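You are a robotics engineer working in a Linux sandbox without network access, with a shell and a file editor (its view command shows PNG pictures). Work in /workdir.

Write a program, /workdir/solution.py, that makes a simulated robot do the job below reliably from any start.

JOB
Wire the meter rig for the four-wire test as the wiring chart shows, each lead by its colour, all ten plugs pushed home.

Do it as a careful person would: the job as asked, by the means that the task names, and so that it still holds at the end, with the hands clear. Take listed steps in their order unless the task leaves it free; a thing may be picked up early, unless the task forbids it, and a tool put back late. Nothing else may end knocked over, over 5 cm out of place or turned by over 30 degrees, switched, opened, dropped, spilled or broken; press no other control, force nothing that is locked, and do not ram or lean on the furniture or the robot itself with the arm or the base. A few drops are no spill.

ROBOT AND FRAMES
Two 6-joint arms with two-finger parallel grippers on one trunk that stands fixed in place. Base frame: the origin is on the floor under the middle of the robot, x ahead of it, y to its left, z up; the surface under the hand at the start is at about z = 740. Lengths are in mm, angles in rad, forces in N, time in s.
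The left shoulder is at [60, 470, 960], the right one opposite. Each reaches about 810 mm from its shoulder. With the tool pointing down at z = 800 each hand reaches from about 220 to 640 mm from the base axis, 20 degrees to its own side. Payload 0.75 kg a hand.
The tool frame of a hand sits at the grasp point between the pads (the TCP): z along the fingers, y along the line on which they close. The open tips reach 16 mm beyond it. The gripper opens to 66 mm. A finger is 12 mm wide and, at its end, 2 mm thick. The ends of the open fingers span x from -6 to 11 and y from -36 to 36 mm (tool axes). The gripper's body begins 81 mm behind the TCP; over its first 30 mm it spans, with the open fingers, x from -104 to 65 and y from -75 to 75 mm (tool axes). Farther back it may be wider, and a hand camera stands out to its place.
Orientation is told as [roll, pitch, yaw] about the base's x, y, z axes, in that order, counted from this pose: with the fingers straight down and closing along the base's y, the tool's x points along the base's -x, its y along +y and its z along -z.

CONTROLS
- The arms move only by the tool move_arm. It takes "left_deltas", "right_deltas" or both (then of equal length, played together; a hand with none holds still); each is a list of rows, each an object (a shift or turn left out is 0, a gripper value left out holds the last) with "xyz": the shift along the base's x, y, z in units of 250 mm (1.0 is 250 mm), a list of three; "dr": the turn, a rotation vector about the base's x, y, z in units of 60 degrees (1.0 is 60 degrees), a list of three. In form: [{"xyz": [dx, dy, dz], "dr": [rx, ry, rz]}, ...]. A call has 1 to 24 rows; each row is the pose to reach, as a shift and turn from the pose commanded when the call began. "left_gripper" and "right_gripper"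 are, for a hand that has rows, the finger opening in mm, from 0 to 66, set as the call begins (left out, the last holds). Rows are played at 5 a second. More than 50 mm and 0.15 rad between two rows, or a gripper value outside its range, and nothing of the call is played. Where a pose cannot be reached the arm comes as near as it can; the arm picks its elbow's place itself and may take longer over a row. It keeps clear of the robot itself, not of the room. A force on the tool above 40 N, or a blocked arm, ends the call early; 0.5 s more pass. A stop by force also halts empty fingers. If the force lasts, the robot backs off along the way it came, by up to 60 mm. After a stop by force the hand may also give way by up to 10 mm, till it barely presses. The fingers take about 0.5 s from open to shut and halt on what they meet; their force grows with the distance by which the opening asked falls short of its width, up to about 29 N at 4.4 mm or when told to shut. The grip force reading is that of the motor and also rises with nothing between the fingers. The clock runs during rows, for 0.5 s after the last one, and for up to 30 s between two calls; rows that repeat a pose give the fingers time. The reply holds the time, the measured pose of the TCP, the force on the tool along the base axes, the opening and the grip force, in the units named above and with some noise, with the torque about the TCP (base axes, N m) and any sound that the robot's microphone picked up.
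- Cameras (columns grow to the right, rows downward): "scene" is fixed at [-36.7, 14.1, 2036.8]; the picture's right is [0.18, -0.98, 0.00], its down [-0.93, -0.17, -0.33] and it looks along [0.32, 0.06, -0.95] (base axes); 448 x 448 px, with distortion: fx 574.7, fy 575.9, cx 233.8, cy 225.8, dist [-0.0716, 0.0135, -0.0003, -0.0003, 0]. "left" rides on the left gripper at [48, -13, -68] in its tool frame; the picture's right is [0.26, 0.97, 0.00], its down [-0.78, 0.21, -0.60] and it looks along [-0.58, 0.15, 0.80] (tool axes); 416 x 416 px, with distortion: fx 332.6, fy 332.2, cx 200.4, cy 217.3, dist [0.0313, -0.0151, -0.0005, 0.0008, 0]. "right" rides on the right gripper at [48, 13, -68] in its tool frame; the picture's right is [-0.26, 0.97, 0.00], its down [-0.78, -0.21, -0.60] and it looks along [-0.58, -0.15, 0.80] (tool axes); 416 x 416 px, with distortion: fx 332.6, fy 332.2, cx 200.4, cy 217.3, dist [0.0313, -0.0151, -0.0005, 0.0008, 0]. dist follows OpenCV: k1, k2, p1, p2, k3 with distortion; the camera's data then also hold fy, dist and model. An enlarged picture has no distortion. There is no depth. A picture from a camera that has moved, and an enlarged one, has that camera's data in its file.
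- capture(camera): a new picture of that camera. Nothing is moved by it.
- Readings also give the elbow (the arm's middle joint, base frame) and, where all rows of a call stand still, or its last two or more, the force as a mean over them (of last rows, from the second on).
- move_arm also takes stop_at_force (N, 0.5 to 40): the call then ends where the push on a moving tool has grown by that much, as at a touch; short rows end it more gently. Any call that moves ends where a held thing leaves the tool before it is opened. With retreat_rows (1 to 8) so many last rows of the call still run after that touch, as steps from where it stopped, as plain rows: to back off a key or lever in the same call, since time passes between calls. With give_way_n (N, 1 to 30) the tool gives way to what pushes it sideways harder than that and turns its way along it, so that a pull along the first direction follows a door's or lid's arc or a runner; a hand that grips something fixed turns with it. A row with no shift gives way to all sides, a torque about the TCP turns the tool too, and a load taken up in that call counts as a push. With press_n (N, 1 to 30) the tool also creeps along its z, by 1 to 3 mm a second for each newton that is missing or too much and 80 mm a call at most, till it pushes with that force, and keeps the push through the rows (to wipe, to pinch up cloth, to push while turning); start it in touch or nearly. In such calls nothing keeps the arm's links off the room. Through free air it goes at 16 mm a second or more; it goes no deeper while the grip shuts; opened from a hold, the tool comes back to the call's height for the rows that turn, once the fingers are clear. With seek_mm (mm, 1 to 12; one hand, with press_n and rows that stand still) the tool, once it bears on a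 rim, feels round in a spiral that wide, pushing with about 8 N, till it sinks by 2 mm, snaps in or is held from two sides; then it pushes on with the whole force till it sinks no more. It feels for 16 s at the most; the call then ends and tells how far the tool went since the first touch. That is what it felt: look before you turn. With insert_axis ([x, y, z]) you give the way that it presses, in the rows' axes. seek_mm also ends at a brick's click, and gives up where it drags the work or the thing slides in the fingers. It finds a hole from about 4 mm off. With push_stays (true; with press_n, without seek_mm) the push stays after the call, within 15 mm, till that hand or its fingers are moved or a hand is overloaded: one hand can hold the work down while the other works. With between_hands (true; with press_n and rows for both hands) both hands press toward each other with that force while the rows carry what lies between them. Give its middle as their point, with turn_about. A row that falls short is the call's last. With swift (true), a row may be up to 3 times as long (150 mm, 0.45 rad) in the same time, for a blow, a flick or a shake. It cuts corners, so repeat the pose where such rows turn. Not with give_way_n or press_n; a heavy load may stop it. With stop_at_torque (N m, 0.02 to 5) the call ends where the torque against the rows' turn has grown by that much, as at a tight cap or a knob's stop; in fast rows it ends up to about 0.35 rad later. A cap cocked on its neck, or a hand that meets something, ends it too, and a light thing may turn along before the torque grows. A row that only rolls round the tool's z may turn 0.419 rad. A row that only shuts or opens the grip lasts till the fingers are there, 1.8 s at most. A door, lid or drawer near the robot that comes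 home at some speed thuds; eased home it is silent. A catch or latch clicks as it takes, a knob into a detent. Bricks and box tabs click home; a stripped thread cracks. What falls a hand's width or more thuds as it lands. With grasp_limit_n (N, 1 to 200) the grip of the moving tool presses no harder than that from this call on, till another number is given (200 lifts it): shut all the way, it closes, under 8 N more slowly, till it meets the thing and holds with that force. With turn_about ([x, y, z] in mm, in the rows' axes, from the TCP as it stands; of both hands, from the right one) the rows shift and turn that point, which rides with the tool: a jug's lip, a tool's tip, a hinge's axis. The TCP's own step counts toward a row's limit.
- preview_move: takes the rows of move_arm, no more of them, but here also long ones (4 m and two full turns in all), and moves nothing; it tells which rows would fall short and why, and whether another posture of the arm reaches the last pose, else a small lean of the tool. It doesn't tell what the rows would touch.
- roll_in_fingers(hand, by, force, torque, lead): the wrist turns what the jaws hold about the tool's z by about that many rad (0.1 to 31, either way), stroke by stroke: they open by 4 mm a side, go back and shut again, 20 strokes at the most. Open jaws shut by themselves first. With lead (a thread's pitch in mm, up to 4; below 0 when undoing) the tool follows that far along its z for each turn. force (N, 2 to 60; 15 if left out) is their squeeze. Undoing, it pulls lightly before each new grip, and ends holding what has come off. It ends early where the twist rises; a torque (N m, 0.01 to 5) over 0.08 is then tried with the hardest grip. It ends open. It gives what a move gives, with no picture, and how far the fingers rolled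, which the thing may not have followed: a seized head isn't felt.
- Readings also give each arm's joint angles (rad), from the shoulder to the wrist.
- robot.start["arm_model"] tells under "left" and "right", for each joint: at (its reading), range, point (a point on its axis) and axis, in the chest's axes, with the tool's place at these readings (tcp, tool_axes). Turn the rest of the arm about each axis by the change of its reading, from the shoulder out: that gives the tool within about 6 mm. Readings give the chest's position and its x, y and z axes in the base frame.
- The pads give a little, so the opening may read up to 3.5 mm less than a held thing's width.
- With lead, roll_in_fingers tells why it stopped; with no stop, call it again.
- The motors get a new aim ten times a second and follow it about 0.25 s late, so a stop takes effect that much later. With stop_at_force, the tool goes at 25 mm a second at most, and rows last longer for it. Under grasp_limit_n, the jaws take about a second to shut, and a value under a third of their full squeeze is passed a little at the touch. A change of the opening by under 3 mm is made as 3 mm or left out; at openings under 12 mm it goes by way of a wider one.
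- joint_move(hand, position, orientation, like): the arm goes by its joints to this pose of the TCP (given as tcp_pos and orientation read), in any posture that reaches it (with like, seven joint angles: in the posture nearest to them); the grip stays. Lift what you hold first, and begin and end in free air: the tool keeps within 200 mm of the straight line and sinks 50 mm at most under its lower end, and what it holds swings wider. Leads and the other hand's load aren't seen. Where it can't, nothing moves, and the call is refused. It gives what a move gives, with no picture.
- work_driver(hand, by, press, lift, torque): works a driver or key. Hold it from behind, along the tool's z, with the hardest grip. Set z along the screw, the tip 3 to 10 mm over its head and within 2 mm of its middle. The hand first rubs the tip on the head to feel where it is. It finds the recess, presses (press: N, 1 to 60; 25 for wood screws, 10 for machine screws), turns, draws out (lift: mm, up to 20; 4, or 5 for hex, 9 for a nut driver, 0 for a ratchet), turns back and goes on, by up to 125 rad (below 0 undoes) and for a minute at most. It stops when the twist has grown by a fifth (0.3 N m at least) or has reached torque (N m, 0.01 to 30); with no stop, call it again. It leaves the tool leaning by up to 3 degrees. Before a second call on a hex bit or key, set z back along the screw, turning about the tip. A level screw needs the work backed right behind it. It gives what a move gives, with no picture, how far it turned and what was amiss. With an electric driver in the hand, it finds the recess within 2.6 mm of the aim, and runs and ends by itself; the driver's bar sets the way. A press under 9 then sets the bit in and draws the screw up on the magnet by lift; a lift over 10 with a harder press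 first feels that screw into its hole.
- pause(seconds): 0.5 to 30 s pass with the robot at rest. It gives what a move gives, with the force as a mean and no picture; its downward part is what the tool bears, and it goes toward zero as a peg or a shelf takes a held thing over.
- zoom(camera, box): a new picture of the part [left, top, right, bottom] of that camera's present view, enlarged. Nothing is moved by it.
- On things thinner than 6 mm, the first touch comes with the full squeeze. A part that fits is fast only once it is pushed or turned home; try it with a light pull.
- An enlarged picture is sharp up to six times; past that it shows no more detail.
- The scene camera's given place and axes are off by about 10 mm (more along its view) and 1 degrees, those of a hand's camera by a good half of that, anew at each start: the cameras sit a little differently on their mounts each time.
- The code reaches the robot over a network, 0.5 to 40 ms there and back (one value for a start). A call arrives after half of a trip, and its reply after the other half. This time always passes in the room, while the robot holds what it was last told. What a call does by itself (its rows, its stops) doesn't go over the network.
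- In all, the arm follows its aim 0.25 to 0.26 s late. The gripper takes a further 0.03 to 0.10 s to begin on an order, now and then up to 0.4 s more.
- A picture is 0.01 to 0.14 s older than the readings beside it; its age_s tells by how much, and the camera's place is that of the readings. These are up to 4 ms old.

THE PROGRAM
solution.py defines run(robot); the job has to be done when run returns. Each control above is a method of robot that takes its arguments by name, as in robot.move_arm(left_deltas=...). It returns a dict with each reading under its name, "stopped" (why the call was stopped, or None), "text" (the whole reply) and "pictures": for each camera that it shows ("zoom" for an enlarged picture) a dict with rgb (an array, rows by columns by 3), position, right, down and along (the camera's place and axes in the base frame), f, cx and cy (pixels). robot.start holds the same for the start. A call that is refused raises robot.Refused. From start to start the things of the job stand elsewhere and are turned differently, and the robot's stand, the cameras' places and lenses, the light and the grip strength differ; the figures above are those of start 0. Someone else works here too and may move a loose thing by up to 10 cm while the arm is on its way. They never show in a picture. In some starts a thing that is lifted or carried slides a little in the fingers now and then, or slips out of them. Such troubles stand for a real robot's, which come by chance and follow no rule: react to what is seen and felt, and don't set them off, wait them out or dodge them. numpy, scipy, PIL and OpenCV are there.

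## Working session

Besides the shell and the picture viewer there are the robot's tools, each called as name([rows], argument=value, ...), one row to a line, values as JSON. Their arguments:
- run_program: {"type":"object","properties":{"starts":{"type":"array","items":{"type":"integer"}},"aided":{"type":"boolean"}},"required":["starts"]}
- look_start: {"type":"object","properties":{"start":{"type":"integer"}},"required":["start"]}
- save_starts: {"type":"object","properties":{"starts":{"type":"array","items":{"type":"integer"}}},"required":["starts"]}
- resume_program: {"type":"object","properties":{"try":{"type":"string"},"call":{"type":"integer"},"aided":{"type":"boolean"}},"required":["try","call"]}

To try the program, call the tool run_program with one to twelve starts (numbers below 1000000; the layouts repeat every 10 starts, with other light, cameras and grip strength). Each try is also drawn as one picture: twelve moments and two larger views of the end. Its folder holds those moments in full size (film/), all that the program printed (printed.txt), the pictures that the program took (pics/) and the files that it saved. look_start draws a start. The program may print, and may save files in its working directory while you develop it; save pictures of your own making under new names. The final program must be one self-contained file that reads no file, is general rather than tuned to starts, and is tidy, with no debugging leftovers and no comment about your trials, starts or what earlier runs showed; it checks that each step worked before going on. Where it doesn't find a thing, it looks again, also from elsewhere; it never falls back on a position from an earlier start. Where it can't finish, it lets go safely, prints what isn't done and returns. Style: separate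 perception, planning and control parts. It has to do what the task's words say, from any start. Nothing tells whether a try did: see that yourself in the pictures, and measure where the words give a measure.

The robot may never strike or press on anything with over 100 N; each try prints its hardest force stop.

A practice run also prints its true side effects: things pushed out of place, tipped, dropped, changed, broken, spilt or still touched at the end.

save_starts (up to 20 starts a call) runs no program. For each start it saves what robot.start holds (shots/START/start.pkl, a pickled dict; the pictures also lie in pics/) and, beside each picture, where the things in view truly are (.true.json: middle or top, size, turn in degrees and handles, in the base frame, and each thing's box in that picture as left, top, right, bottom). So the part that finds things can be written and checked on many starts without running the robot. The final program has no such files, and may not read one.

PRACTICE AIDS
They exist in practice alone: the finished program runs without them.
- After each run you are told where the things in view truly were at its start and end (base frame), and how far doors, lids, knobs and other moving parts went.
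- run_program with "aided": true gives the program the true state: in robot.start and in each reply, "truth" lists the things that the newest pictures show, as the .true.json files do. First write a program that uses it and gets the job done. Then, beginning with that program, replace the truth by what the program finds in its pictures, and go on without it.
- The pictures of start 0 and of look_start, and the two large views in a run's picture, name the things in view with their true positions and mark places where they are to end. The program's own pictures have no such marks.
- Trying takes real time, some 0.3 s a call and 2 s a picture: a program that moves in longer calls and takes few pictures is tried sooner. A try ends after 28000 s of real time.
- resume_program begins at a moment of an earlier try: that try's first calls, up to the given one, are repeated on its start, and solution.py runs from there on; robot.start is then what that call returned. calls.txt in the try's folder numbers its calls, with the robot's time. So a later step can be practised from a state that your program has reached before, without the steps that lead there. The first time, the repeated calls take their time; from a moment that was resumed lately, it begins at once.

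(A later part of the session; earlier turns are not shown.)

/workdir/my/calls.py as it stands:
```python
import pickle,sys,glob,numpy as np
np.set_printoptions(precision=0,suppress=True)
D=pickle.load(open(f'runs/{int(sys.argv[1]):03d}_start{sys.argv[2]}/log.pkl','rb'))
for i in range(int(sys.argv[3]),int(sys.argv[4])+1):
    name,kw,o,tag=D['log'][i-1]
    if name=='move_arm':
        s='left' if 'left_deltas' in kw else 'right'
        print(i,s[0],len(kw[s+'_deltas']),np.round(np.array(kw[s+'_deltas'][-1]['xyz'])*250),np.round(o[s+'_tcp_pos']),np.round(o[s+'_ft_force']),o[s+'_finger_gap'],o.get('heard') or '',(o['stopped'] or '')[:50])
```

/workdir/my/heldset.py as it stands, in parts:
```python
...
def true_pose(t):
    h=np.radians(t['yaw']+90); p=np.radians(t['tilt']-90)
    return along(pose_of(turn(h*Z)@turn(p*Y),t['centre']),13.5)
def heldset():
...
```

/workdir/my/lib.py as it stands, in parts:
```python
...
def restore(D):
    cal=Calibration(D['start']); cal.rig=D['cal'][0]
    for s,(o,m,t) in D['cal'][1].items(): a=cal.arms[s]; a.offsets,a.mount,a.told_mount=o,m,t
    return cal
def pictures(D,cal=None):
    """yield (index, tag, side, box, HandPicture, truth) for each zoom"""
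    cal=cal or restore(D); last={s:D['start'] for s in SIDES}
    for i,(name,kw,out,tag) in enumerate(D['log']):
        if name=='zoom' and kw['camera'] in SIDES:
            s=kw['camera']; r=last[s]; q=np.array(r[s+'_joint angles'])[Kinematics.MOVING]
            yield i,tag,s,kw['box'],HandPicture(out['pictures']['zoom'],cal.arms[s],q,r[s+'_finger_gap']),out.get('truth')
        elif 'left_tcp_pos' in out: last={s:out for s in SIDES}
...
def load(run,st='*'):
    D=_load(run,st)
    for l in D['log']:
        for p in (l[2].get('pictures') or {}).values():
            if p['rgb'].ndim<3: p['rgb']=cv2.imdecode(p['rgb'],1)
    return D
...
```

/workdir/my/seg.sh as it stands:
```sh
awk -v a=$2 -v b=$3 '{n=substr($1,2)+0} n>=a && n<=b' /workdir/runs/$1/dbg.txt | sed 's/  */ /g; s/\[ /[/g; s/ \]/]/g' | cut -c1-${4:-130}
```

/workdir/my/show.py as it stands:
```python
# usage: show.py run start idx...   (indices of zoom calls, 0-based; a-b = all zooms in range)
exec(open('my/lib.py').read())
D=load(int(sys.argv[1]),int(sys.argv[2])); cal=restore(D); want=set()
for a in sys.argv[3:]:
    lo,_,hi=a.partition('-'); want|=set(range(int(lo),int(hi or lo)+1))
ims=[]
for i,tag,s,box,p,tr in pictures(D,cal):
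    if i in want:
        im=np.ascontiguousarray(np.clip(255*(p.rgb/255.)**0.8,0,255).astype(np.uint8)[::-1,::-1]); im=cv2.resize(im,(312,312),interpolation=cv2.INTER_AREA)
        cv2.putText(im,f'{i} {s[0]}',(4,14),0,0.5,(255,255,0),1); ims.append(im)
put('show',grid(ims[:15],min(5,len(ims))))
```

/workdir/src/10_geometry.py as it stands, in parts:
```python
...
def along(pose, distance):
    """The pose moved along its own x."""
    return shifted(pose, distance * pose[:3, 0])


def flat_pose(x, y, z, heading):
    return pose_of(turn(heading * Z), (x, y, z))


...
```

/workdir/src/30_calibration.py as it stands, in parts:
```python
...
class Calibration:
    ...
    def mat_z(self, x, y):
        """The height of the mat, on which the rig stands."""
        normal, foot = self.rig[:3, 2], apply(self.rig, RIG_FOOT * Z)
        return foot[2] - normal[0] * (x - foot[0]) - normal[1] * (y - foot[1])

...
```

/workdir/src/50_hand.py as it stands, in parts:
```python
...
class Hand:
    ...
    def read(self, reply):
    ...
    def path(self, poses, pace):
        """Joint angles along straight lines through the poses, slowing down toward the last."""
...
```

View /workdir/my/a.png

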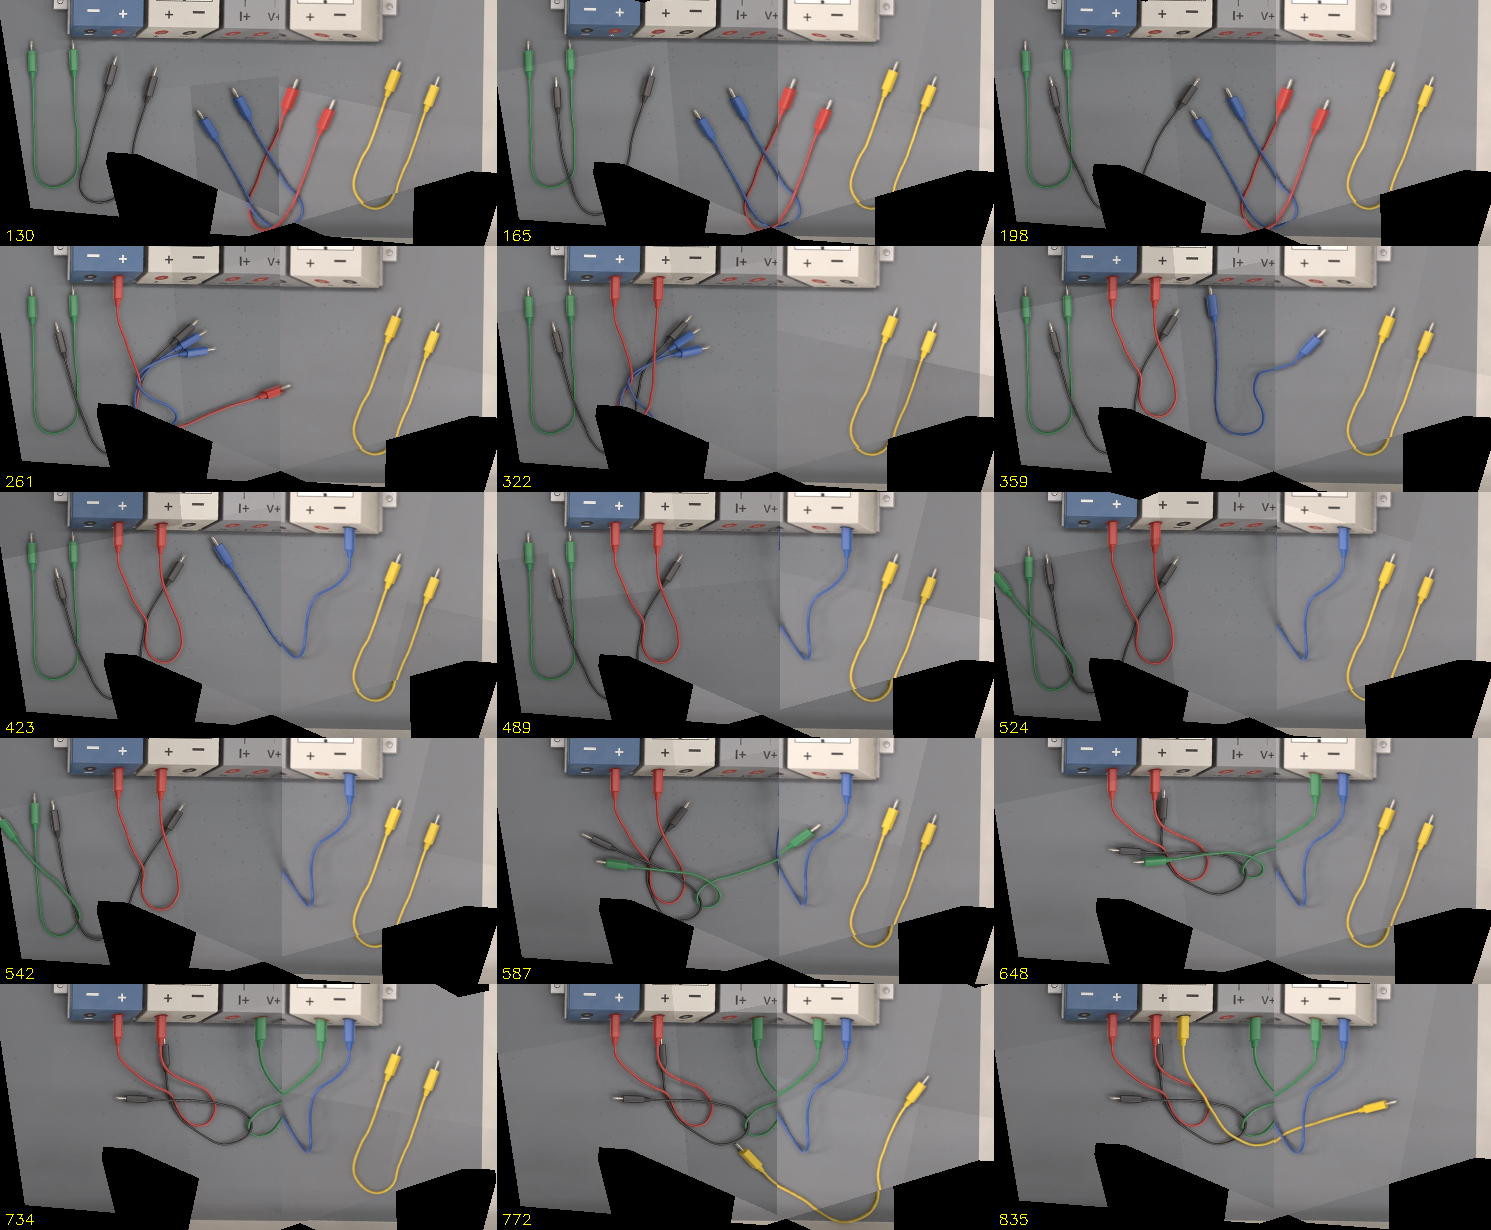

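View /workdir/my/show.png

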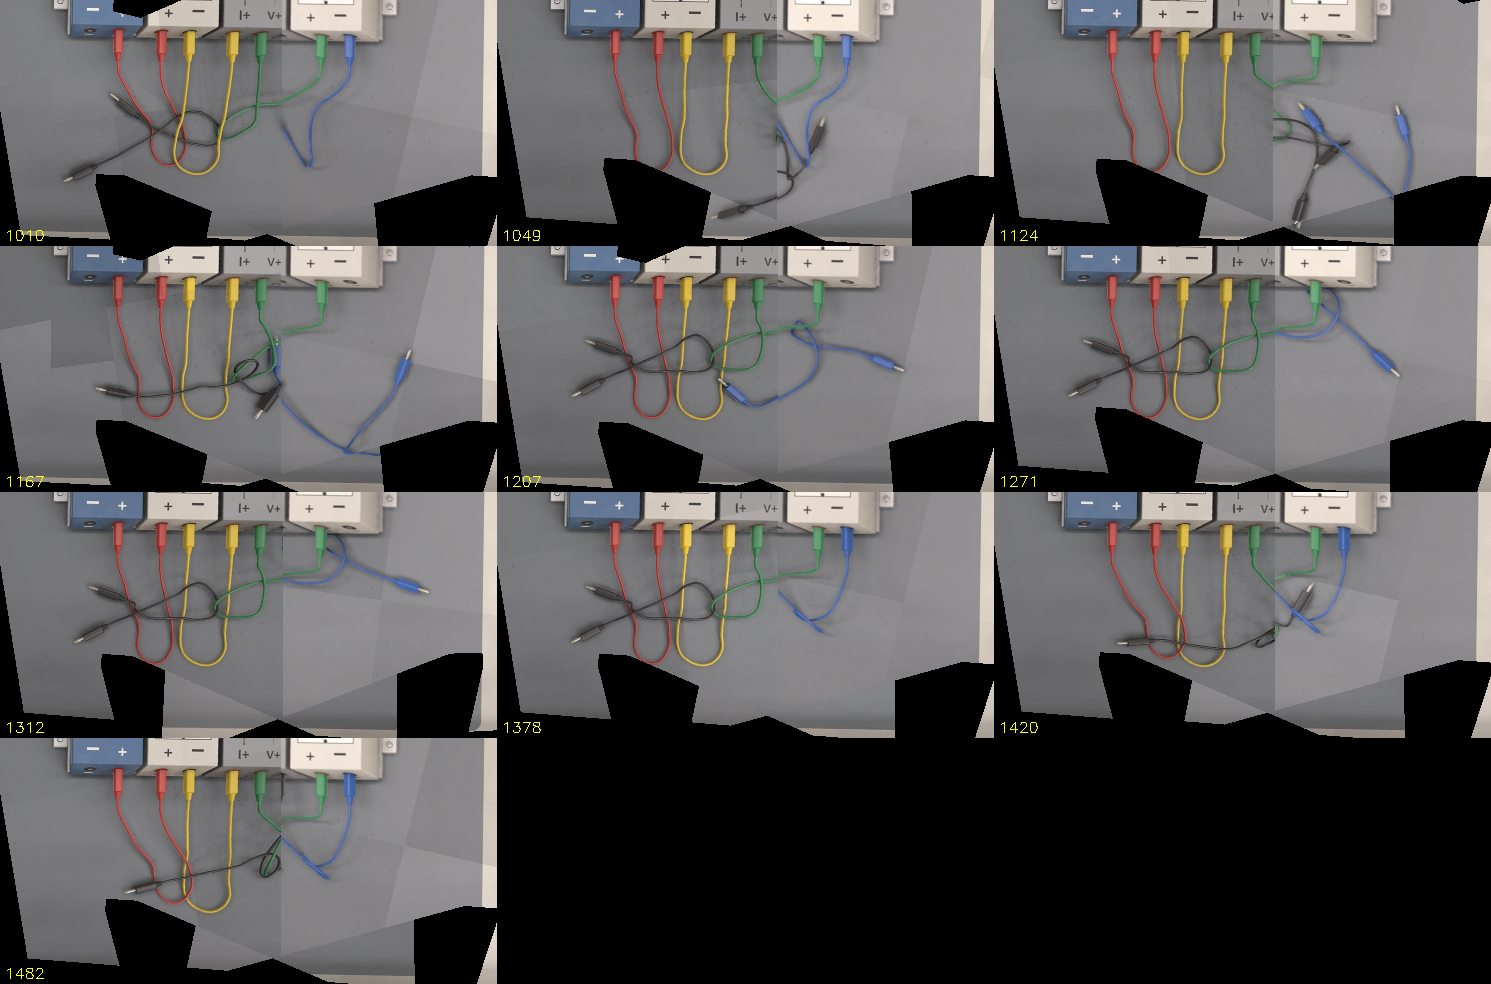

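```bash
cd /workdir && python3 my/calls.py 031 21 1050 1089
```

```text
1050 r 17 [ -78.  271. -260.] [326. -58. 817.] [-4. -6.  3.] 65.9  
1052 r 6 [14. -1.  4.] [339. -56. 820.] [-4. -7.  2.] 65.9  
1054 r 6 [ 26.  -4. -16.] [366. -60. 805.] [-5. -6.  3.] 21.6  
1055 r 1 [  2.   8. -12.] [370. -52. 794.] [1. 1. 4.] 21.6  
1056 r 2 [  0.  -2. -11.] [369. -53. 784.] [1. 1. 5.] 21.6  
1057 r 1 [ 0. -0. -9.] [369. -53. 775.] [-0.  1.  4.] 21.6  
1058 r 1 [ 2.  2. -1.] [369. -54. 771.] [-10. -11.   2.] 21.6  
1059 r 4 [0. 0. 0.] [369. -53. 771.] [-10. -10.   3.] 13.2  
1060 r 7 [ 4.  4. 71.] [371. -52. 825.] [ 1.  3. -8.] 13.2  
1062 r 2 [ -4.  -5. -13.] [368. -55. 815.] [11. 14. -6.] 13.2  
1063 r 2 [-4. -9.  1.] [364. -63. 816.] [12. 14. -6.] 13.2  
1064 r 2 [-5. -7.  1.] [359. -70. 818.] [11. 14. -5.] 13.2  
1065 r 2 [-4. -8.  1.] [355. -78. 820.] [10. 13. -5.] 13.2  
1066 r 2 [-4. -8.  1.] [351. -86. 820.] [11. 12. -6.] 13.2  
1067 r 2 [-4. -8.  1.] [347. -94. 821.] [10. 12. -6.] 13.2  
1068 r 2 [-4. -8.  1.] [ 344. -102.  823.] [11. 12. -5.] 13.2  
1069 r 2 [-4. -8.  1.] [ 341. -112.  825.] [12. 11. -6.] 13.2  
1070 r 2 [-4. -8.  1.] [ 341. -122.  825.] [14. 11. -6.] 13.2  
1071 r 2 [-4. -8.  1.] [ 342. -132.  827.] [17. 12. -8.] 13.2  
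1072 r 2 [-2. -4.  0.] [ 344. -137.  828.] [ 15.   8. -10.] 13.2  
1073 r 2 [ -3.  -3. -41.] [ 340. -136.  800.] [8. 2. 3.] 13.2  
1074 r 2 [-0. -0. -5.] [ 340. -136.  795.] [8. 2. 4.] 13.2  
1075 r 3 [-11.   8. -21.] [ 337. -133.  775.] [ 9. -0.  5.] 13.2  
1076 r 2 [-6.  3. -9.] [ 316. -120.  766.] [4. 1. 8.] 13.2 pop 
1077 r 3 [0. 0. 0.] [ 312. -120.  763.] [2. 2. 6.] 22.4  
1078 r 2 [ 5.  1. 21.] [ 310. -123.  770.] [ 1.  2. -8.] 22.4  
1079 r 4 [-1. -1. 55.] [ 311. -122.  824.] [ 1.  2. -8.] 22.4  
1080 r 3 [0. 0. 0.] [ 311. -122.  825.] [ 2.  2. -8.] 22.4  
1081 r 2 [ 5.  1. 21.] [ 315. -120.  845.] [ 1.  2. -8.] 22.4  
1082 r 4 [-1. -1. 55.] [ 319. -118.  898.] [  7.   9. -11.] 23.5  
1083 r 12 [  80. -205.  165.] [ 331. -132.  918.] [ 2.  3. -5.] 27.0  stopped in row 3 (right hand): the force on the to
1084 l 2 [-16.   3. -12.] [ 400.  341. 1058.] [ 6. -4.  3.] 65.9  
1085 l 3 [0. 0. 0.] [ 399.  341. 1058.] [ 7. -4.  2.] 65.9  
1086 r 11 [  70. -190.  151.] [ 334. -136.  922.] [ 2.  4. -6.] 29.4  stopped in row 3 (right hand): the force on the to
1087 r 11 [  66. -186.  147.] [ 335. -142.  926.] [ 0.  4. -6.] 42.4  stopped in row 3 (right hand): the force on the to
1088 r 10 [  64. -180.  143.] [ 340. -153.  931.] [-1. -1.  1.] 34.0 pop stopped in row 3 (right hand): the force on the to
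1089 l 18 [  70.  -53. -231.] [468. 289. 830.] [ 4. -1.  5.] 65.9  
```

```bash
cd /workdir && sh my/seg.sh 031_start28 600 720 170 | grep -v -e '  push ' -e '  enter '; sh my/seg.sh 031_start28 1140 1560 170 | grep -v -e '  push ' -e '  enter ' -e drag -e seated; python3 my/show.py 031 28 609-614 1158-1166 1184-1192
```

```text
[608] loose bla(381,146,90;0.99) gre(337,170,100;0.98) yel(493,-212,-10;0.96) yel(481,-275,-10;0.93) bla(352,185,80;0.89)
[608] cross {'gre>bla': 16}
[608] STEP take_step green [337. 170.] (5, 'left', 'left', ())
[613] lying 508 0.96 0.9 [-0.82 0.53 0.51 -44.34 2.84 2.65]
[613] grasp [15. 0.] -13.0 False [333.63 187.75 746.81 -3.13 2.57 101.32] Cover(front=set(), rear=set()) [0. 0. 0.]
[617] high 4.0 3.909611226771517 [-9.5 10. 12.7]
[618] high 0.0 6.964853114434504 [-0.5 0.9 24.1]
[618] TROUBLE the fingers do not get down to the green plug
[635] loose yel(480,-275,-10;0.98) gre(338,169,100;0.97) yel(493,-212,-10;0.96) bla(383,144,86;0.95) bla(354,183,80;0.92) bla(517,298,-2;0.66) bla(661,322,2;0.62)
[635] cross {'gre>blu': 10, 'gre>bla': 23}
[635] STEP take_step green [338. 169.] (5, 'left', 'left', ())
[640] lying 516 0.99 0.82 [-1.74 0.03 1.29 -42.21 2.7 4.23]
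[640] grasp [15. 0.] -13.0 False [334.4 185.05 747.59 -3.55 2.83 102.88] Cover(front=set(), rear=set()) [0. 0. 0.]
[644] high 4.0 3.2233717395619124 [-8.9 9.7 9.9]
[645] high 0.0 6.208911688573153 [-1.4 -0.9 22.7]
[645] TROUBLE the fingers do not get down to the green plug
[662] loose gre(338,169,100;0.98) bla(384,144,86;0.98) yel(480,-275,-10;0.97) yel(493,-212,-10;0.97) bla(356,180,76;0.87) bla(660,321,2;0.63) bla(517,299,-2;0.62)
[662] cross {'gre>blu': 11, 'gre>bla': 27}
[662] STEP take_step green [338. 169.] (5, 'left', 'left', ())
[667] lying 523 0.99 0.84 [-1.25 1.03 0.55 -42.93 3.25 4.14]
[667] grasp [15. 0.] -13.0 False [334.2 185.56 746.86 -3.97 3.18 102.55] Cover(front=set(), rear=set()) [0. 0. 0.]
[671] high 4.0 3.0915561895129713 [-9.7 10.5 9.6]
[672] high 0.0 6.424443234238083 [-2.8 2.6 20.6]
[672] TROUBLE the fingers do not get down to the green plug
[689] loose bla(384,145,86;0.99) gre(337,168,100;0.98) yel(481,-275,-10;0.97) yel(493,-212,-10;0.96) bla(357,183,74;0.87)
[689] cross {'gre>bla': 18}
[689] STEP take_step green [337. 168.] (5, 'left', 'left', ())
[694] lying 513 0.98 0.83 [-2.29 0.79 1.39 -40.6 4.38 4.03]
[694] grasp [15. 0.] -16.0 False [333.94 185.66 747.69 -4.81 3.88 102.14] Cover(front=set(), rear=set()) [0. 0. 0.]
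[699] high 0.0 5.083455563318239 [0.8 -3.5 17.7]
[701] down [-1.58 3.12 -4.21] [0.3 -3.1 29.2]
[701] TROUBLE the fingers do not get down to the green plug
[718] loose gre(338,169,100;0.98) bla(384,144,86;0.97) yel(493,-212,-10;0.96) yel(481,-275,-10;0.96) bla(358,184,74;0.86) bla(519,298,-2;0.63) bla(664,323,6;0.63)
[718] cross {'gre>blu': 10, 'gre>bla': 19}
[1140] push -0.7 N 12.8 [-2.43 1.27 0.83 1.05] [-22.4 11.2 1.4] 49 snap T501,61,774 p1 w-1
[1140] pushed N 12.8 [-22.4 11.2 1.4] 25.1 snap bend 1.37 sways 0 None
[1154] loose bla(332,200,66;0.99) bla(433,-30,-40;0.91)
[1154] cross {'yel>red': 68, 'blu>bla': 63}
[1154] STEP take_step black [433. -30.] (7, 'right', 'right', ())
[1166] TROUBLE the pictures do not agree on how the black plug lies
[1180] loose bla(332,200,66;0.99) bla(433,-31,-40;0.95)
[1180] cross {'yel>red': 67, 'blu>bla': 67}
[1180] STEP take_step black [433. -31.] (7, 'right', 'right', ())
[1192] TROUBLE the pictures do not agree on how the black plug lies
[1206] loose bla(332,200,66;0.99) bla(433,-31,-40;0.94)
[1206] cross {'yel>red': 59, 'blu>bla': 70}
[1226] loose bla(332,200,66;0.99) bla(433,-31,-40;0.94) bla(607,300,-176;0.64)
[1226] cross {'yel>red': 93, 'blu>bla': 69}
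[1242] STEP tug black left [316. 165.] [301. 15.]
[1251] down [-0.86 1.01 -0.85] [7.2 -8.5 -5.3]
[1252] gap 1.6
[1287] loose bla(320,73,26;0.93) bla(432,-35,-34;0.81)
[1287] cross {'yel>red': 62, 'blu>bla': 73}
[1287] STEP take_step black [432. -35.] (7, 'right', 'right', ())
[1298] TROUBLE the pictures do not agree on how the black plug lies
[1312] loose bla(320,73,26;0.92) bla(433,-34,-34;0.86)
[1312] cross {'yel>red': 60, 'gre>bla': 12, 'blu>bla': 65}
[1312] STEP take_step black [433. -34.] (7, 'right', 'right', ())
[1323] TROUBLE the pictures do not agree on how the black plug lies
[1337] loose bla(319,74,26;0.91) bla(433,-35,-34;0.83) bla(667,323,6;0.60)
[1337] cross {'yel>red': 65, 'blu>bla': 63}
[1337] STEP take_step black [433. -35.] (7, 'right', 'right', ())
[1342] lying 246 0.49 0.54 [1.17 -1.38 10.75 -2.88 -16.69 -2.36]
[1344] lying 180 0.35 0.57 [-1.09 -5.62 5.72 -4.95 -15.94 -12.97]
[1346] lying 249 0.47 0.54 [-2.85 0.55 8.53 -12.86 -12.68 -5.88]
[1346] TROUBLE the pictures do not agree on how the black plug lies
[1360] loose bla(319,74,26;0.93) bla(432,-34,-34;0.83) bla(667,323,6;0.60)
[1360] cross {'yel>red': 66, 'blu>bla': 65}
[1360] STEP take_step black [432. -34.] (None, 'left', 'right', ())
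[1370] lying 233 0.46 0.52 [-1.23 -1.12 1.54 12.55 9.72 1.66]
[1370] TROUBLE the pictures do not agree on how the black plug lies
[1384] loose bla(320,74,26;0.91) bla(433,-34,-34;0.87)
[1384] cross {'yel>red': 65, 'blu>bla': 81}
[1404] loose bla(320,74,26;0.91) bla(433,-34,-34;0.87) bla(606,300,-176;0.64)
[1404] cross {'yel>red': 105, 'blu>bla': 81}
[1420] STEP tug black left [290. 50.] [275. 200.]
[1429] down [-0.99 1.27 -2.71] [4.3 -7.2 14.1]
[1430] gap 1.2
[1465] loose bla(435,-31,-40;0.94) bla(267,213,88;0.81)
[1465] cross {'yel>red': 65, 'blu>bla': 83}
[1465] STEP take_step black [435. -31.] (7, 'right', 'right', ())
[1469] lying 151 0.29 0.51 [2.22 -2.23 9.55 5.97 -11.03 -0.86]
[1475] lying 242 0.45 0.53 [-0.48 1.07 0.29 16.07 -5.78 4.19]
[1475] TROUBLE the pictures do not agree on how the black plug lies
[1489] loose bla(435,-32,-40;0.96) bla(267,214,88;0.80)
[1489] cross {'yel>red': 64, 'blu>bla': 88}
[1489] STEP take_step black [435. -32.] (7, 'right', 'right', ())
[1493] lying 153 0.29 0.53 [0.19 -1.72 4.71 9.47 -7.45 -0.34]
[1495] lying 331 0.64 0.51 [1.68 0.81 1.02 -17.84 15.87 -1.65]
[1495] grasp [15. 0.] -13.0 False [447.12 -42.77 747.88 3.24 15.11 -24.04] Cover(front=set(), rear=set()) [0. 0. 0.]
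[1500] down [0.38 0.58 0.86] [-1.1 -0.4 4.3]
[1501] gap 13.4
[1501] TROUBLE the fingers shut to 13.4 mm instead of on the black plug
[1516] loose bla(431,-32,-40;0.97) bla(267,213,88;0.81)
[1516] cross {'yel>red': 61, 'blu>bla': 71}
[1516] STEP take_step black [431. -32.] (7, 'right', 'right', ())
[1520] lying 256 0.5 0.55 [1.54 -5.11 10.72 4.87 -15.96 -8.56]
[1520] grasp [22. 0.] -25.0 True [414.99 -26.64 757.57 20.34 -5.35 149.35] Cover(front=set(), rear=set()) [0. 0. 0.]
[1524] high 4.0 3.012124998477475 [2.5 3.5 3.8]
[1527] down [0.23 -0.28 0.34] [-14.2 -18.3 3.2]
[1528] gap 13.2
[1532] held (108, 0.62, array([-3.52, -0.28, 1. , 38.46, -4.3 , -0.72])) 13.2
[1532] lay [421. -156. 746.99 0. 0. 70.01]
[1547] TROUBLE the black plug did not go into its socket
```

View /workdir/my/show.png

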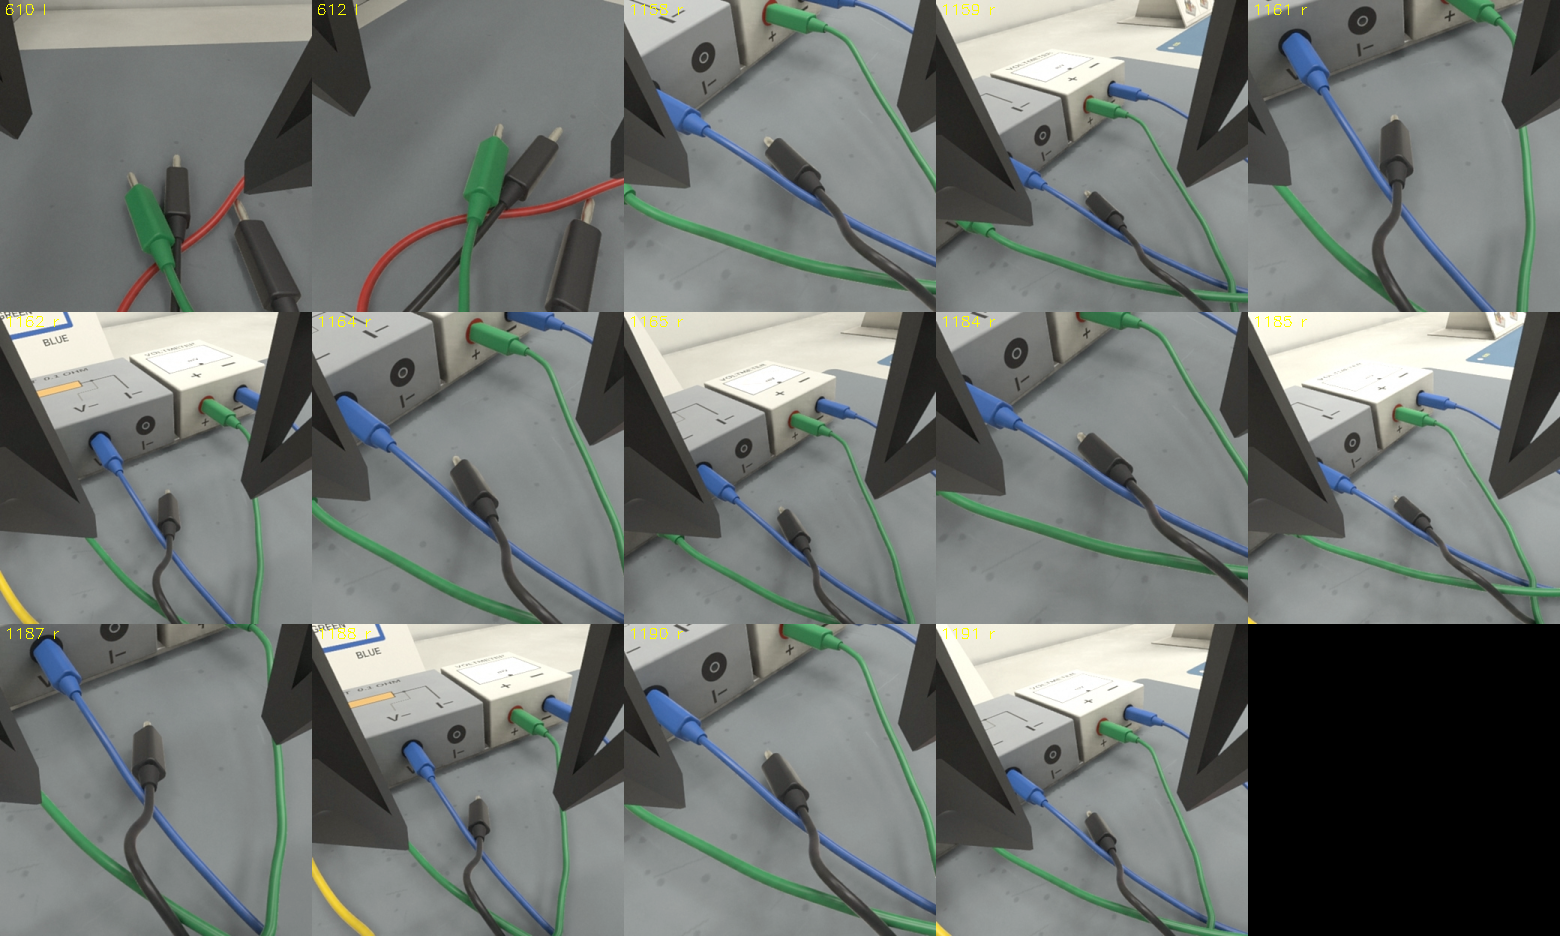

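```bash
cd /workdir && cp -r src src_bak31 && cat src/20_edges.py && sed -n 1,60p src/30_calibration.py && ls runs/*/dbg.txt | wc -l && cat my/heldset.py
```

```text
# ======================================================================
# Perception: pictures and edge fitting
# ======================================================================


class Picture:
    """An undistorted picture, the pose of its camera and the solids that stand in its way."""

    def __init__(self, data, pose, blockers=()):
        self.rgb = data["rgb"].astype(np.float32)
        self.f, self.centre = data["f"], np.array([data["cx"], data["cy"]])
        self.pose, self.blockers = pose, blockers
        self.blurred = {}

    def project(self, points):
        local = apply(inverse(self.pose), points)
        return local[..., :2] / np.maximum(local[..., 2:], 1.0) * self.f + self.centre

    def sight(self, pixels):
        """The directions in which these pixels look."""
        local = np.concatenate([(pixels - self.centre) / self.f, np.ones_like(pixels[..., :1])], axis=-1)
        return local @ self.pose[:3, :3].T

    def on_level(self, pixels, z):
        """The points at a height that these pixels show; far away for those that look over it."""
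        sight = self.sight(pixels)
        return self.pose[:3, 3] + sight * (z - self.pose[2, 3]) / np.minimum(sight[..., 2:], -0.05)

    def shows(self, points, margin=0.0):
        """Which points are in the picture and clear, by the margin, of what stands in its way."""
        pixels = self.project(points)
        shown = np.all((pixels >= 3.0) & (pixels <= PICTURE_SIZE - 4.0), axis=-1)
        for solid in self.blockers:
            shown[shown] = ~solid.crossed(self.pose[:3, 3], points[shown], margin)
        return shown

    def clear_map(self, step=4):
        """One for each pixel that looks past the fingers, else zero."""
        pixels = np.stack(np.meshgrid(*[np.arange(step / 2, PICTURE_SIZE, step)] * 2), axis=-1)
        clear = self.shows(self.pose[:3, 3] + 200.0 * self.sight(pixels), 2.5).astype(np.float32)
        return cv2.resize(clear, (PICTURE_SIZE, PICTURE_SIZE), interpolation=cv2.INTER_NEAREST)

    def sample(self, pixels, blur):
        """Colours at a two-dimensional array of pixels."""
        blur = round(blur, 1)
        if blur not in self.blurred:
            self.blurred[blur] = cv2.GaussianBlur(self.rgb, (0, 0), blur)
        return cv2.remap(self.blurred[blur], pixels.astype(np.float32), None, cv2.INTER_LINEAR,
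                         borderMode=cv2.BORDER_REPLICATE)


def reported_camera(data):
    axes = np.transpose([data["right"], data["down"], data["along"]])
    return pose_of(Rotation.from_matrix(axes).as_matrix(), data["position"])


class Solid:
    """A convex body given by its corners."""

    def __init__(self, corners):
        self.corners = np.asarray(corners, float)
        self.planes = np.unique(ConvexHull(self.corners).equations.round(5), axis=0)

    def crossed(self, eye, points, margin=0.0, beyond=False):
        """Which lines of sight from the eye to the points (or on past them) meet the body."""
        height = self.planes[:, :3] @ eye + self.planes[:, 3] - margin
        rate = (points - eye) @ self.planes[:, :3].T
        at = -height / np.where(np.abs(rate) < 1e-9, 1e-9, rate)
        enter = np.where(rate < 0, at, 0.0).max(-1)
        leave = np.where(rate >= 0, at, np.inf).min(-1)
        return enter < (leave if beyond else np.minimum(leave, 1.0))

    def outline(self, eye, spacing):
        """Points of the silhouette from the eye, with their outward directions."""
        sight = self.corners - eye
        ahead = unit(unit(sight).mean(0))
        across = np.linalg.svd(ahead[None])[2][1:]
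        flat = sight @ across.T / (sight @ ahead)[:, None]
        ring = self.corners[ConvexHull(flat).vertices]
        edges = np.roll(ring, -1, axis=0) - ring
        ends = np.r_[0.0, np.cumsum(np.linalg.norm(edges, axis=1))]
        walked = np.arange(spacing / 2, ends[-1], spacing)
        index = np.searchsorted(ends, walked) - 1
        points = ring[index] + unit(edges[index]) * (walked - ends[index])[:, None]
        outward = unit(np.cross(edges[index], points - eye))
        outward *= np.sign(np.sum(outward * (points - self.corners.mean(0)), axis=1))[:, None]
        return points, outward, unit(edges[index])


Edges = namedtuple("Edges", "points outward tangents contrast")
Fit = namedtuple("Fit", "pose information found share")


def join_edges(parts):
    return Edges(*(np.vstack(column) for column in zip(*parts)))


def pick_edges(edges, keep):
    return Edges(*(column[keep] for column in edges))


def search_edges(picture, pixels, normals, contrast, reach):
    """Distance along each normal to where the colour falls by its contrast, and the step's size."""
    blur = max(0.7, reach / 8.0)
    spacing = max(0.5, reach / 12.0)
    count = int(np.ceil(reach / spacing))
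    offsets = np.arange(-count - 2, count + 3) * spacing
    profile = picture.sample(pixels[:, None] + offsets[None, :, None] * normals[:, None], blur)
    level = np.einsum("nkc,nc->nk", profile, contrast)
    fall = (level[:, :-2] - level[:, 2:]) / (2 * spacing) * 2.5 * np.hypot(blur, 0.8)
    offsets = offsets[1:-1]
    peak = (fall[:, 1:-1] >= fall[:, :-2]) & (fall[:, 1:-1] >= fall[:, 2:])
    favour = np.exp(-0.5 * (offsets[1:-1] / reach) ** 2)
    best = np.argmax(np.where(peak, fall[:, 1:-1] * favour, -np.inf), axis=1) + 1
    rows = np.arange(len(best))
    before, top, after = fall[rows, best - 1], fall[rows, best], fall[rows, best + 1]
    fine = 0.5 * (before - after) / np.minimum(before - 2 * top + after, -1e-6)
    return offsets[best] + np.clip(fine, -1, 1) * spacing, np.where(peak.any(1), top, 0.0)


def fit_edges(views, guess, spread, reaches, prior=None, least_step=8.0, margin=1.5):
    """Pose of a model that lays its edges on those of the pictures.

    A view is a picture and a function giving the edges seen from an eye (both in model axes).
    The spread says how far the pose may lie from the prior; the reaches (mm) narrow the search.
    """
    pose, prior = guess.copy(), guess if prior is None else prior
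    stiffness = np.diag(1.0 / np.square(spread))
    information, found, share = np.zeros((6, 6)), 0, 0.0
    for reach in reaches:
        rows, misses, steps, limits = [], [], [], []
        for picture, edges_from in views:
            eye = apply(inverse(pose), picture.pose[:3, 3])
            edges = edges_from(eye)
            edges = pick_edges(edges, picture.shows(apply(pose, edges.points), margin))
            if not len(edges.points):
                continue
            pixels = picture.project(apply(pose, edges.points))
            slopes = np.stack([picture.project(apply(pose, edges.points + 0.01 * axis)) - pixels
                               for axis in (X, Y, Z)], axis=-1) / 0.01
            run = unit(np.einsum("nij,nj->ni", slopes, edges.tangents))
            normals = np.stack([run[:, 1], -run[:, 0]], axis=1)
            normals *= np.sign(np.einsum("ni,nij,nj->n", normals, slopes, edges.outward))[:, None]
            scale = picture.f / np.median(np.linalg.norm(edges.points - eye, axis=1))
            reach_px = max(2.0, reach * scale)
            miss, step = search_edges(picture, pixels, normals, edges.contrast, reach_px)
            push = np.einsum("ni,nij->nj", normals, slopes)
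            noise = max(0.5, 0.08 * scale)
            rows.append(np.hstack([push, np.cross(edges.points, push)]) / noise)
            misses.append(miss / noise)
            steps.append(step)
            limits.append(np.full(len(miss), max(1.0, 0.3 * reach_px / noise)))
        if not rows:
            return Fit(pose, information, 0, 0.0)
        rows, misses, steps, limits = np.vstack(rows), *map(np.concatenate, (misses, steps, limits))
        trust = np.clip(steps / least_step - 0.7, 0.0, 1.0) / EDGES_PER_CLUE
        change, away = np.zeros(6), pose_step(inverse(prior) @ pose)
        for widen in (3.0, 1.7, 1.0, 1.0):
            weights = trust / (1.0 + ((misses - rows @ change) / (limits * widen)) ** 2) ** 2
            information = rows.T @ (rows * weights[:, None])
            change = np.linalg.solve(information + stiffness, rows.T @ (weights * misses) - stiffness @ away)
        pose = pose @ step_pose(change)
        agree = (steps > least_step) & (np.abs(misses - rows @ change) < 2.5)
        found, share = int(agree.sum()), float(agree.mean())
    return Fit(pose, information, found, share)
# ======================================================================
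# Perception: where the hands, their cameras and the rig truly are
# ======================================================================


def reported_tool(reply, side):
    rotation = Rotation.from_euler("xyz", reply[f"{side}_orientation"]).as_matrix() @ FINGERS_DOWN
    return pose_of(rotation, reply[f"{side}_tcp_pos"])


def whitener(fit, floor, frame=np.eye(4)):
    """Matrix that scales a step of the fitted pose to unit noise, adding a floor of noise in a frame."""
    rotation, position = frame[:3, :3], frame[:3, 3]
    carry = np.block([[rotation, np.cross(position, rotation.T).T], [np.zeros((3, 3)), rotation]])
    covariance = np.linalg.inv(fit.information + 1e-6 * np.eye(6)) + carry @ np.diag(np.square(floor)) @ carry.T
    return np.linalg.inv(np.linalg.cholesky(covariance))


class ArmModel:
    """One arm's joint readings are off by constant offsets, and its camera is off its told mount."""

    def __init__(self, start, side):
        self.kinematics, self.sign = Kinematics(start, side), SIDES[side]
        self.offsets = np.zeros(6)
        self.told_mount = inverse(reported_tool(start, side)) @ reported_camera(start["pictures"][side])
        self.told_count = 1
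        self.mount = self.told_mount.copy()

    def tool(self, angles):
        return self.kinematics.forward(angles + self.offsets)

    def solve(self, pose, guess):
        angles, miss = self.kinematics.solve(pose, guess + self.offsets)
        return angles - self.offsets, miss

    def bend(self, pose):
        """The elbow's angle with the tool at that pose, which is small at a long reach; zero beyond reach."""
        if abs(tool_heading(pose)) > WIDEST_HEADING:
            return 0.0
        angles, miss = self.solve(pose, self.kinematics.EASY + np.eye(6)[5] * self.sign * tool_heading(pose))
        return angles[2] if miss < 0.1 else 0.0

    def note_mount(self, tool, camera):
        """Average the rounding out of the told mount."""
        self.told_count += 1
        self.told_mount = blend(self.told_mount, inverse(tool) @ camera, 1.0 / self.told_count)

    def angles_at(self, camera, guess):
        """The joint readings that go with a reported camera pose."""
        return self.kinematics.solve(camera @ inverse(self.told_mount), guess)[0]


class HandPicture(Picture):
    """A picture of a hand's camera, placed by the model of its arm."""

    def __init__(self, data, model, angles, gap):
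        self.data, self.told = data, reported_camera(data)
        self.angles = model.angles_at(self.told, angles)
        self.tool = model.tool(self.angles)
        super().__init__(data, self.tool @ model.mount, finger_solids(self.tool, gap))
40
exec(open('my/lib.py').read())
import re,os
def true_pose(t):
    h=np.radians(t['yaw']+90); p=np.radians(t['tilt']-90)
    return along(pose_of(turn(h*Z)@turn(p*Y),t['centre']),13.5)
def heldset():
    if os.path.exists('my/held.pkl'): return pickle.load(open('my/held.pkl','rb'))
    out=[]
    for d in sorted(glob.glob('runs/02[45]_*')+glob.glob('runs/030_*')):
        run,st=map(int,re.findall(r'\d+',d)); D=load(run,st); cal=restore(D)
        lines={int(m[1])-1:l for l in open(d+'/dbg.txt') for m in [re.match(r'\[(\d+)\]\s+held',l)] if m}
        for i,tag,s,box,p,tr in pictures(D,cal):
            if i not in lines: continue
            T=[t for t in tr or [] if t['name'].endswith('plug')]
            if not T: continue
            t=min(T,key=lambda t:np.linalg.norm(t['centre']-p.tool[:3,3]))
            if np.linalg.norm(t['centre']-p.tool[:3,3])>30: continue
            gap=float(lines[i].split()[-1])
            data=dict(p.data,rgb=cv2.imencode('.jpg',p.data['rgb'],[cv2.IMWRITE_JPEG_QUALITY,98,cv2.IMWRITE_JPEG_SAMPLING_FACTOR,cv2.IMWRITE_JPEG_SAMPLING_FACTOR_444])[1])
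            out.append(dict(run=run,st=st,i=i,side=s,colour=t['name'].split()[0],gap=gap,data=data,pose=p.pose,tool=p.tool,true=true_pose(t),line=lines[i].strip()))
    pickle.dump(out,open('my/held.pkl','wb')); return out
def pic_of(e):
    p=Picture(dict(e['data'],rgb=cv2.imdecode(e['data']['rgb'],1)),e['pose'],finger_solids(e['tool'],e['gap'])); p.tool=e['tool']; return p
```

```bash
cd /workdir && cat > my/appset.py <<'E'
exec(open('my/heldset.py').read())
def appset():
    if os.path.exists('my/app.pkl'): return pickle.load(open('my/app.pkl','rb'))
    out=[]; cals={}
    for d in sorted(glob.glob('runs/02[0-9]_*')+glob.glob('runs/03*_*')):
        if not os.path.exists(d+'/dbg.txt') or not os.path.exists(d+'/log.pkl'): continue
        run,st=map(int,re.findall(r'\d+',d)[:2])
        try: D=load(run,st); cal=restore(D)
        except Exception as e: print(d,e); continue
        steps=[]; loose=[]
        for l in open(d+'/dbg.txt'):
            if '] loose' in l: loose=[(m[1],float(m[2]),float(m[3]),float(m[4])) for m in re.finditer(r'(\w+)\((-?\d+),(-?\d+),(-?\d+);',l)]
            m=re.match(r'\[(\d+)\] STEP take_step (\w+) \[\s*(-?\d+)\.\s+(-?\d+)\.',l)
            if m and loose:
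                c=min(loose,key=lambda c:np.hypot(c[1]-float(m[3]),c[2]-float(m[4]))); steps.append((int(m[1]),m[2],c))
        P=list(pictures(D,cal))
        cals[run,st]=(dict(D['start'],pictures={k:{a:b for a,b in v.items() if a!='rgb'} for k,v in D['start']['pictures'].items()}),D['cal'])
        for first,colour,c in steps:
            pics=[]; T=[]
            for i,tag,s,box,p,tr in P:
                if i<first: continue
                if tag!='step' or D['log'][i][0]!='zoom': break
                gap=[D['log'][j][2][s+'_finger_gap'] for j in range(i,0,-1) if D['log'][j][0]=='move_arm'][:1][0]
                if gap<60: break
                data=dict(p.data,rgb=cv2.imencode('.jpg',p.data['rgb'],[cv2.IMWRITE_JPEG_QUALITY,97,cv2.IMWRITE_JPEG_SAMPLING_FACTOR,cv2.IMWRITE_JPEG_SAMPLING_FACTOR_444])[1])
                if pics and i-pics[-1]['i']>3: break
                pics.append(dict(i=i,data=data,pose=p.pose,tool=p.tool,gap=gap,whole=box==[0,0,416,416])); T+=[t for t in tr or [] if t['name'].endswith('plug') and t['name'].startswith(colour)]
            if not pics or not T: continue
            t=min(T,key=lambda t:np.hypot(t['centre'][0]-c[1],t['centre'][1]-c[2]))
            h=np.radians(c[3]); guess=along(flat_pose(c[1],c[2],cal.mat_z(c[1],c[2])+6,h),16)
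            out.append(dict(run=run,st=st,first=first,colour=colour,guess=guess,pics=pics,t=t,true=true_pose(t)))
        print(d,len(out),flush=True)
    pickle.dump((out,cals),open('my/app.pkl','wb')); return out,cals
if __name__=='__main__' and len(sys.argv)>1 and sys.argv[1]=='make':
    A,C=appset()
    for e in A:
        tilt=e['t']['tilt']-90
        if abs(tilt)>7 or e['t']['centre'][2]>751: print(e['run'],e['st'],e['first'],e['colour'],e['t']['centre'],tilt,len(e['pics']),round(np.linalg.norm((e['true']-e['guess'])[:2,3])))
E
python3 my/appset.py make 2>&1 | tail -90
```

```text
runs/020_start9 0
runs/021_start6 1
runs/022_start2 3
runs/023_start2 5
runs/024_start0 23
runs/024_start1 53
runs/024_start3 68
runs/024_start7 82
runs/025_start11 100
runs/025_start12 122
runs/025_start14 139
runs/025_start15 155
runs/025_start16 172
runs/025_start18 193
runs/026_start12 195
runs/027_start11 200
runs/028_start11 200
runs/029_start11 200
runs/030_start11 228
runs/030_start12 266
runs/030_start13 282
runs/030_start18 304
runs/030_start9 322
runs/031_start21 348
runs/031_start22 377
runs/031_start28 408
runs/031_start29 425
21 6 56 black [356.0, 34.0, 750.0] -12 3 8
24 1 575 blue [409.0, 135.0, 748.0] -10 2 12
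24 1 677 black [396.0, 148.0, 753.0] 10 7 17
24 1 700 black [396.0, 148.0, 753.0] 10 7 17
24 1 723 black [396.0, 148.0, 753.0] 10 7 17
24 1 746 black [396.0, 148.0, 753.0] 10 7 17
24 1 1662 black [355.0, 126.0, 750.0] -15 2 10
24 3 850 green [398.0, 236.0, 749.0] -9 2 5
25 12 1312 black [393.0, -56.0, 749.0] -9 2 18
25 12 1477 yellow [432.0, 12.0, 755.0] 17 2 10
25 12 1500 yellow [432.0, 13.0, 754.0] 13 2 11
25 15 399 blue [468.0, -84.0, 751.0] -20 2 8
25 16 650 green [330.0, 171.0, 752.0] -18 2 7
25 18 553 green [394.0, 241.0, 749.0] -9 2 7
25 18 1097 black [361.0, 63.0, 751.0] 9 4 10
25 18 1137 black [336.0, 64.0, 750.0] 8 2 19
25 18 1346 black [501.0, 265.0, 774.0] 0 8 170
30 11 1403 black [375.0, 48.0, 751.0] -20 8 8
30 11 1427 black [375.0, 48.0, 751.0] -20 7 7
30 11 1450 black [375.0, 48.0, 751.0] -20 8 9
30 11 1474 black [375.0, 48.0, 751.0] -20 8 8
30 12 289 yellow [429.0, -40.0, 749.0] -9 2 11
30 12 1078 blue [374.0, 205.0, 752.0] -9 2 7
30 12 1853 black [363.0, 26.0, 750.0] 8 2 11
30 13 902 green [405.0, 240.0, 749.0] -8 2 5
30 9 838 red [339.0, -137.0, 752.0] -6 2 21
31 21 1049 black [371.0, -55.0, 751.0] -20 2 26
31 21 1378 black [416.0, 285.0, 750.0] -12 2 26
31 21 1420 black [413.0, -36.0, 750.0] -14 3 10
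31 22 709 green [393.0, 160.0, 748.0] -8 2 5
31 28 1154 black [444.0, -39.0, 751.0] -20 8 14
31 28 1180 black [444.0, -39.0, 751.0] -20 8 15
31 28 1287 black [445.0, -43.0, 751.0] -20 7 13
31 28 1312 black [445.0, -43.0, 751.0] -20 7 14
31 28 1337 black [445.0, -43.0, 751.0] -20 5 14
31 28 1360 black [445.0, -43.0, 751.0] -20 6 13
31 28 1465 black [446.0, -41.0, 751.0] -20 6 14
31 28 1489 black [446.0, -41.0, 751.0] -20 3 14
31 28 1516 black [442.0, -40.0, 750.0] -16 2 15
31 28 1562 black [418.0, -161.0, 751.0] -19 4 19
```

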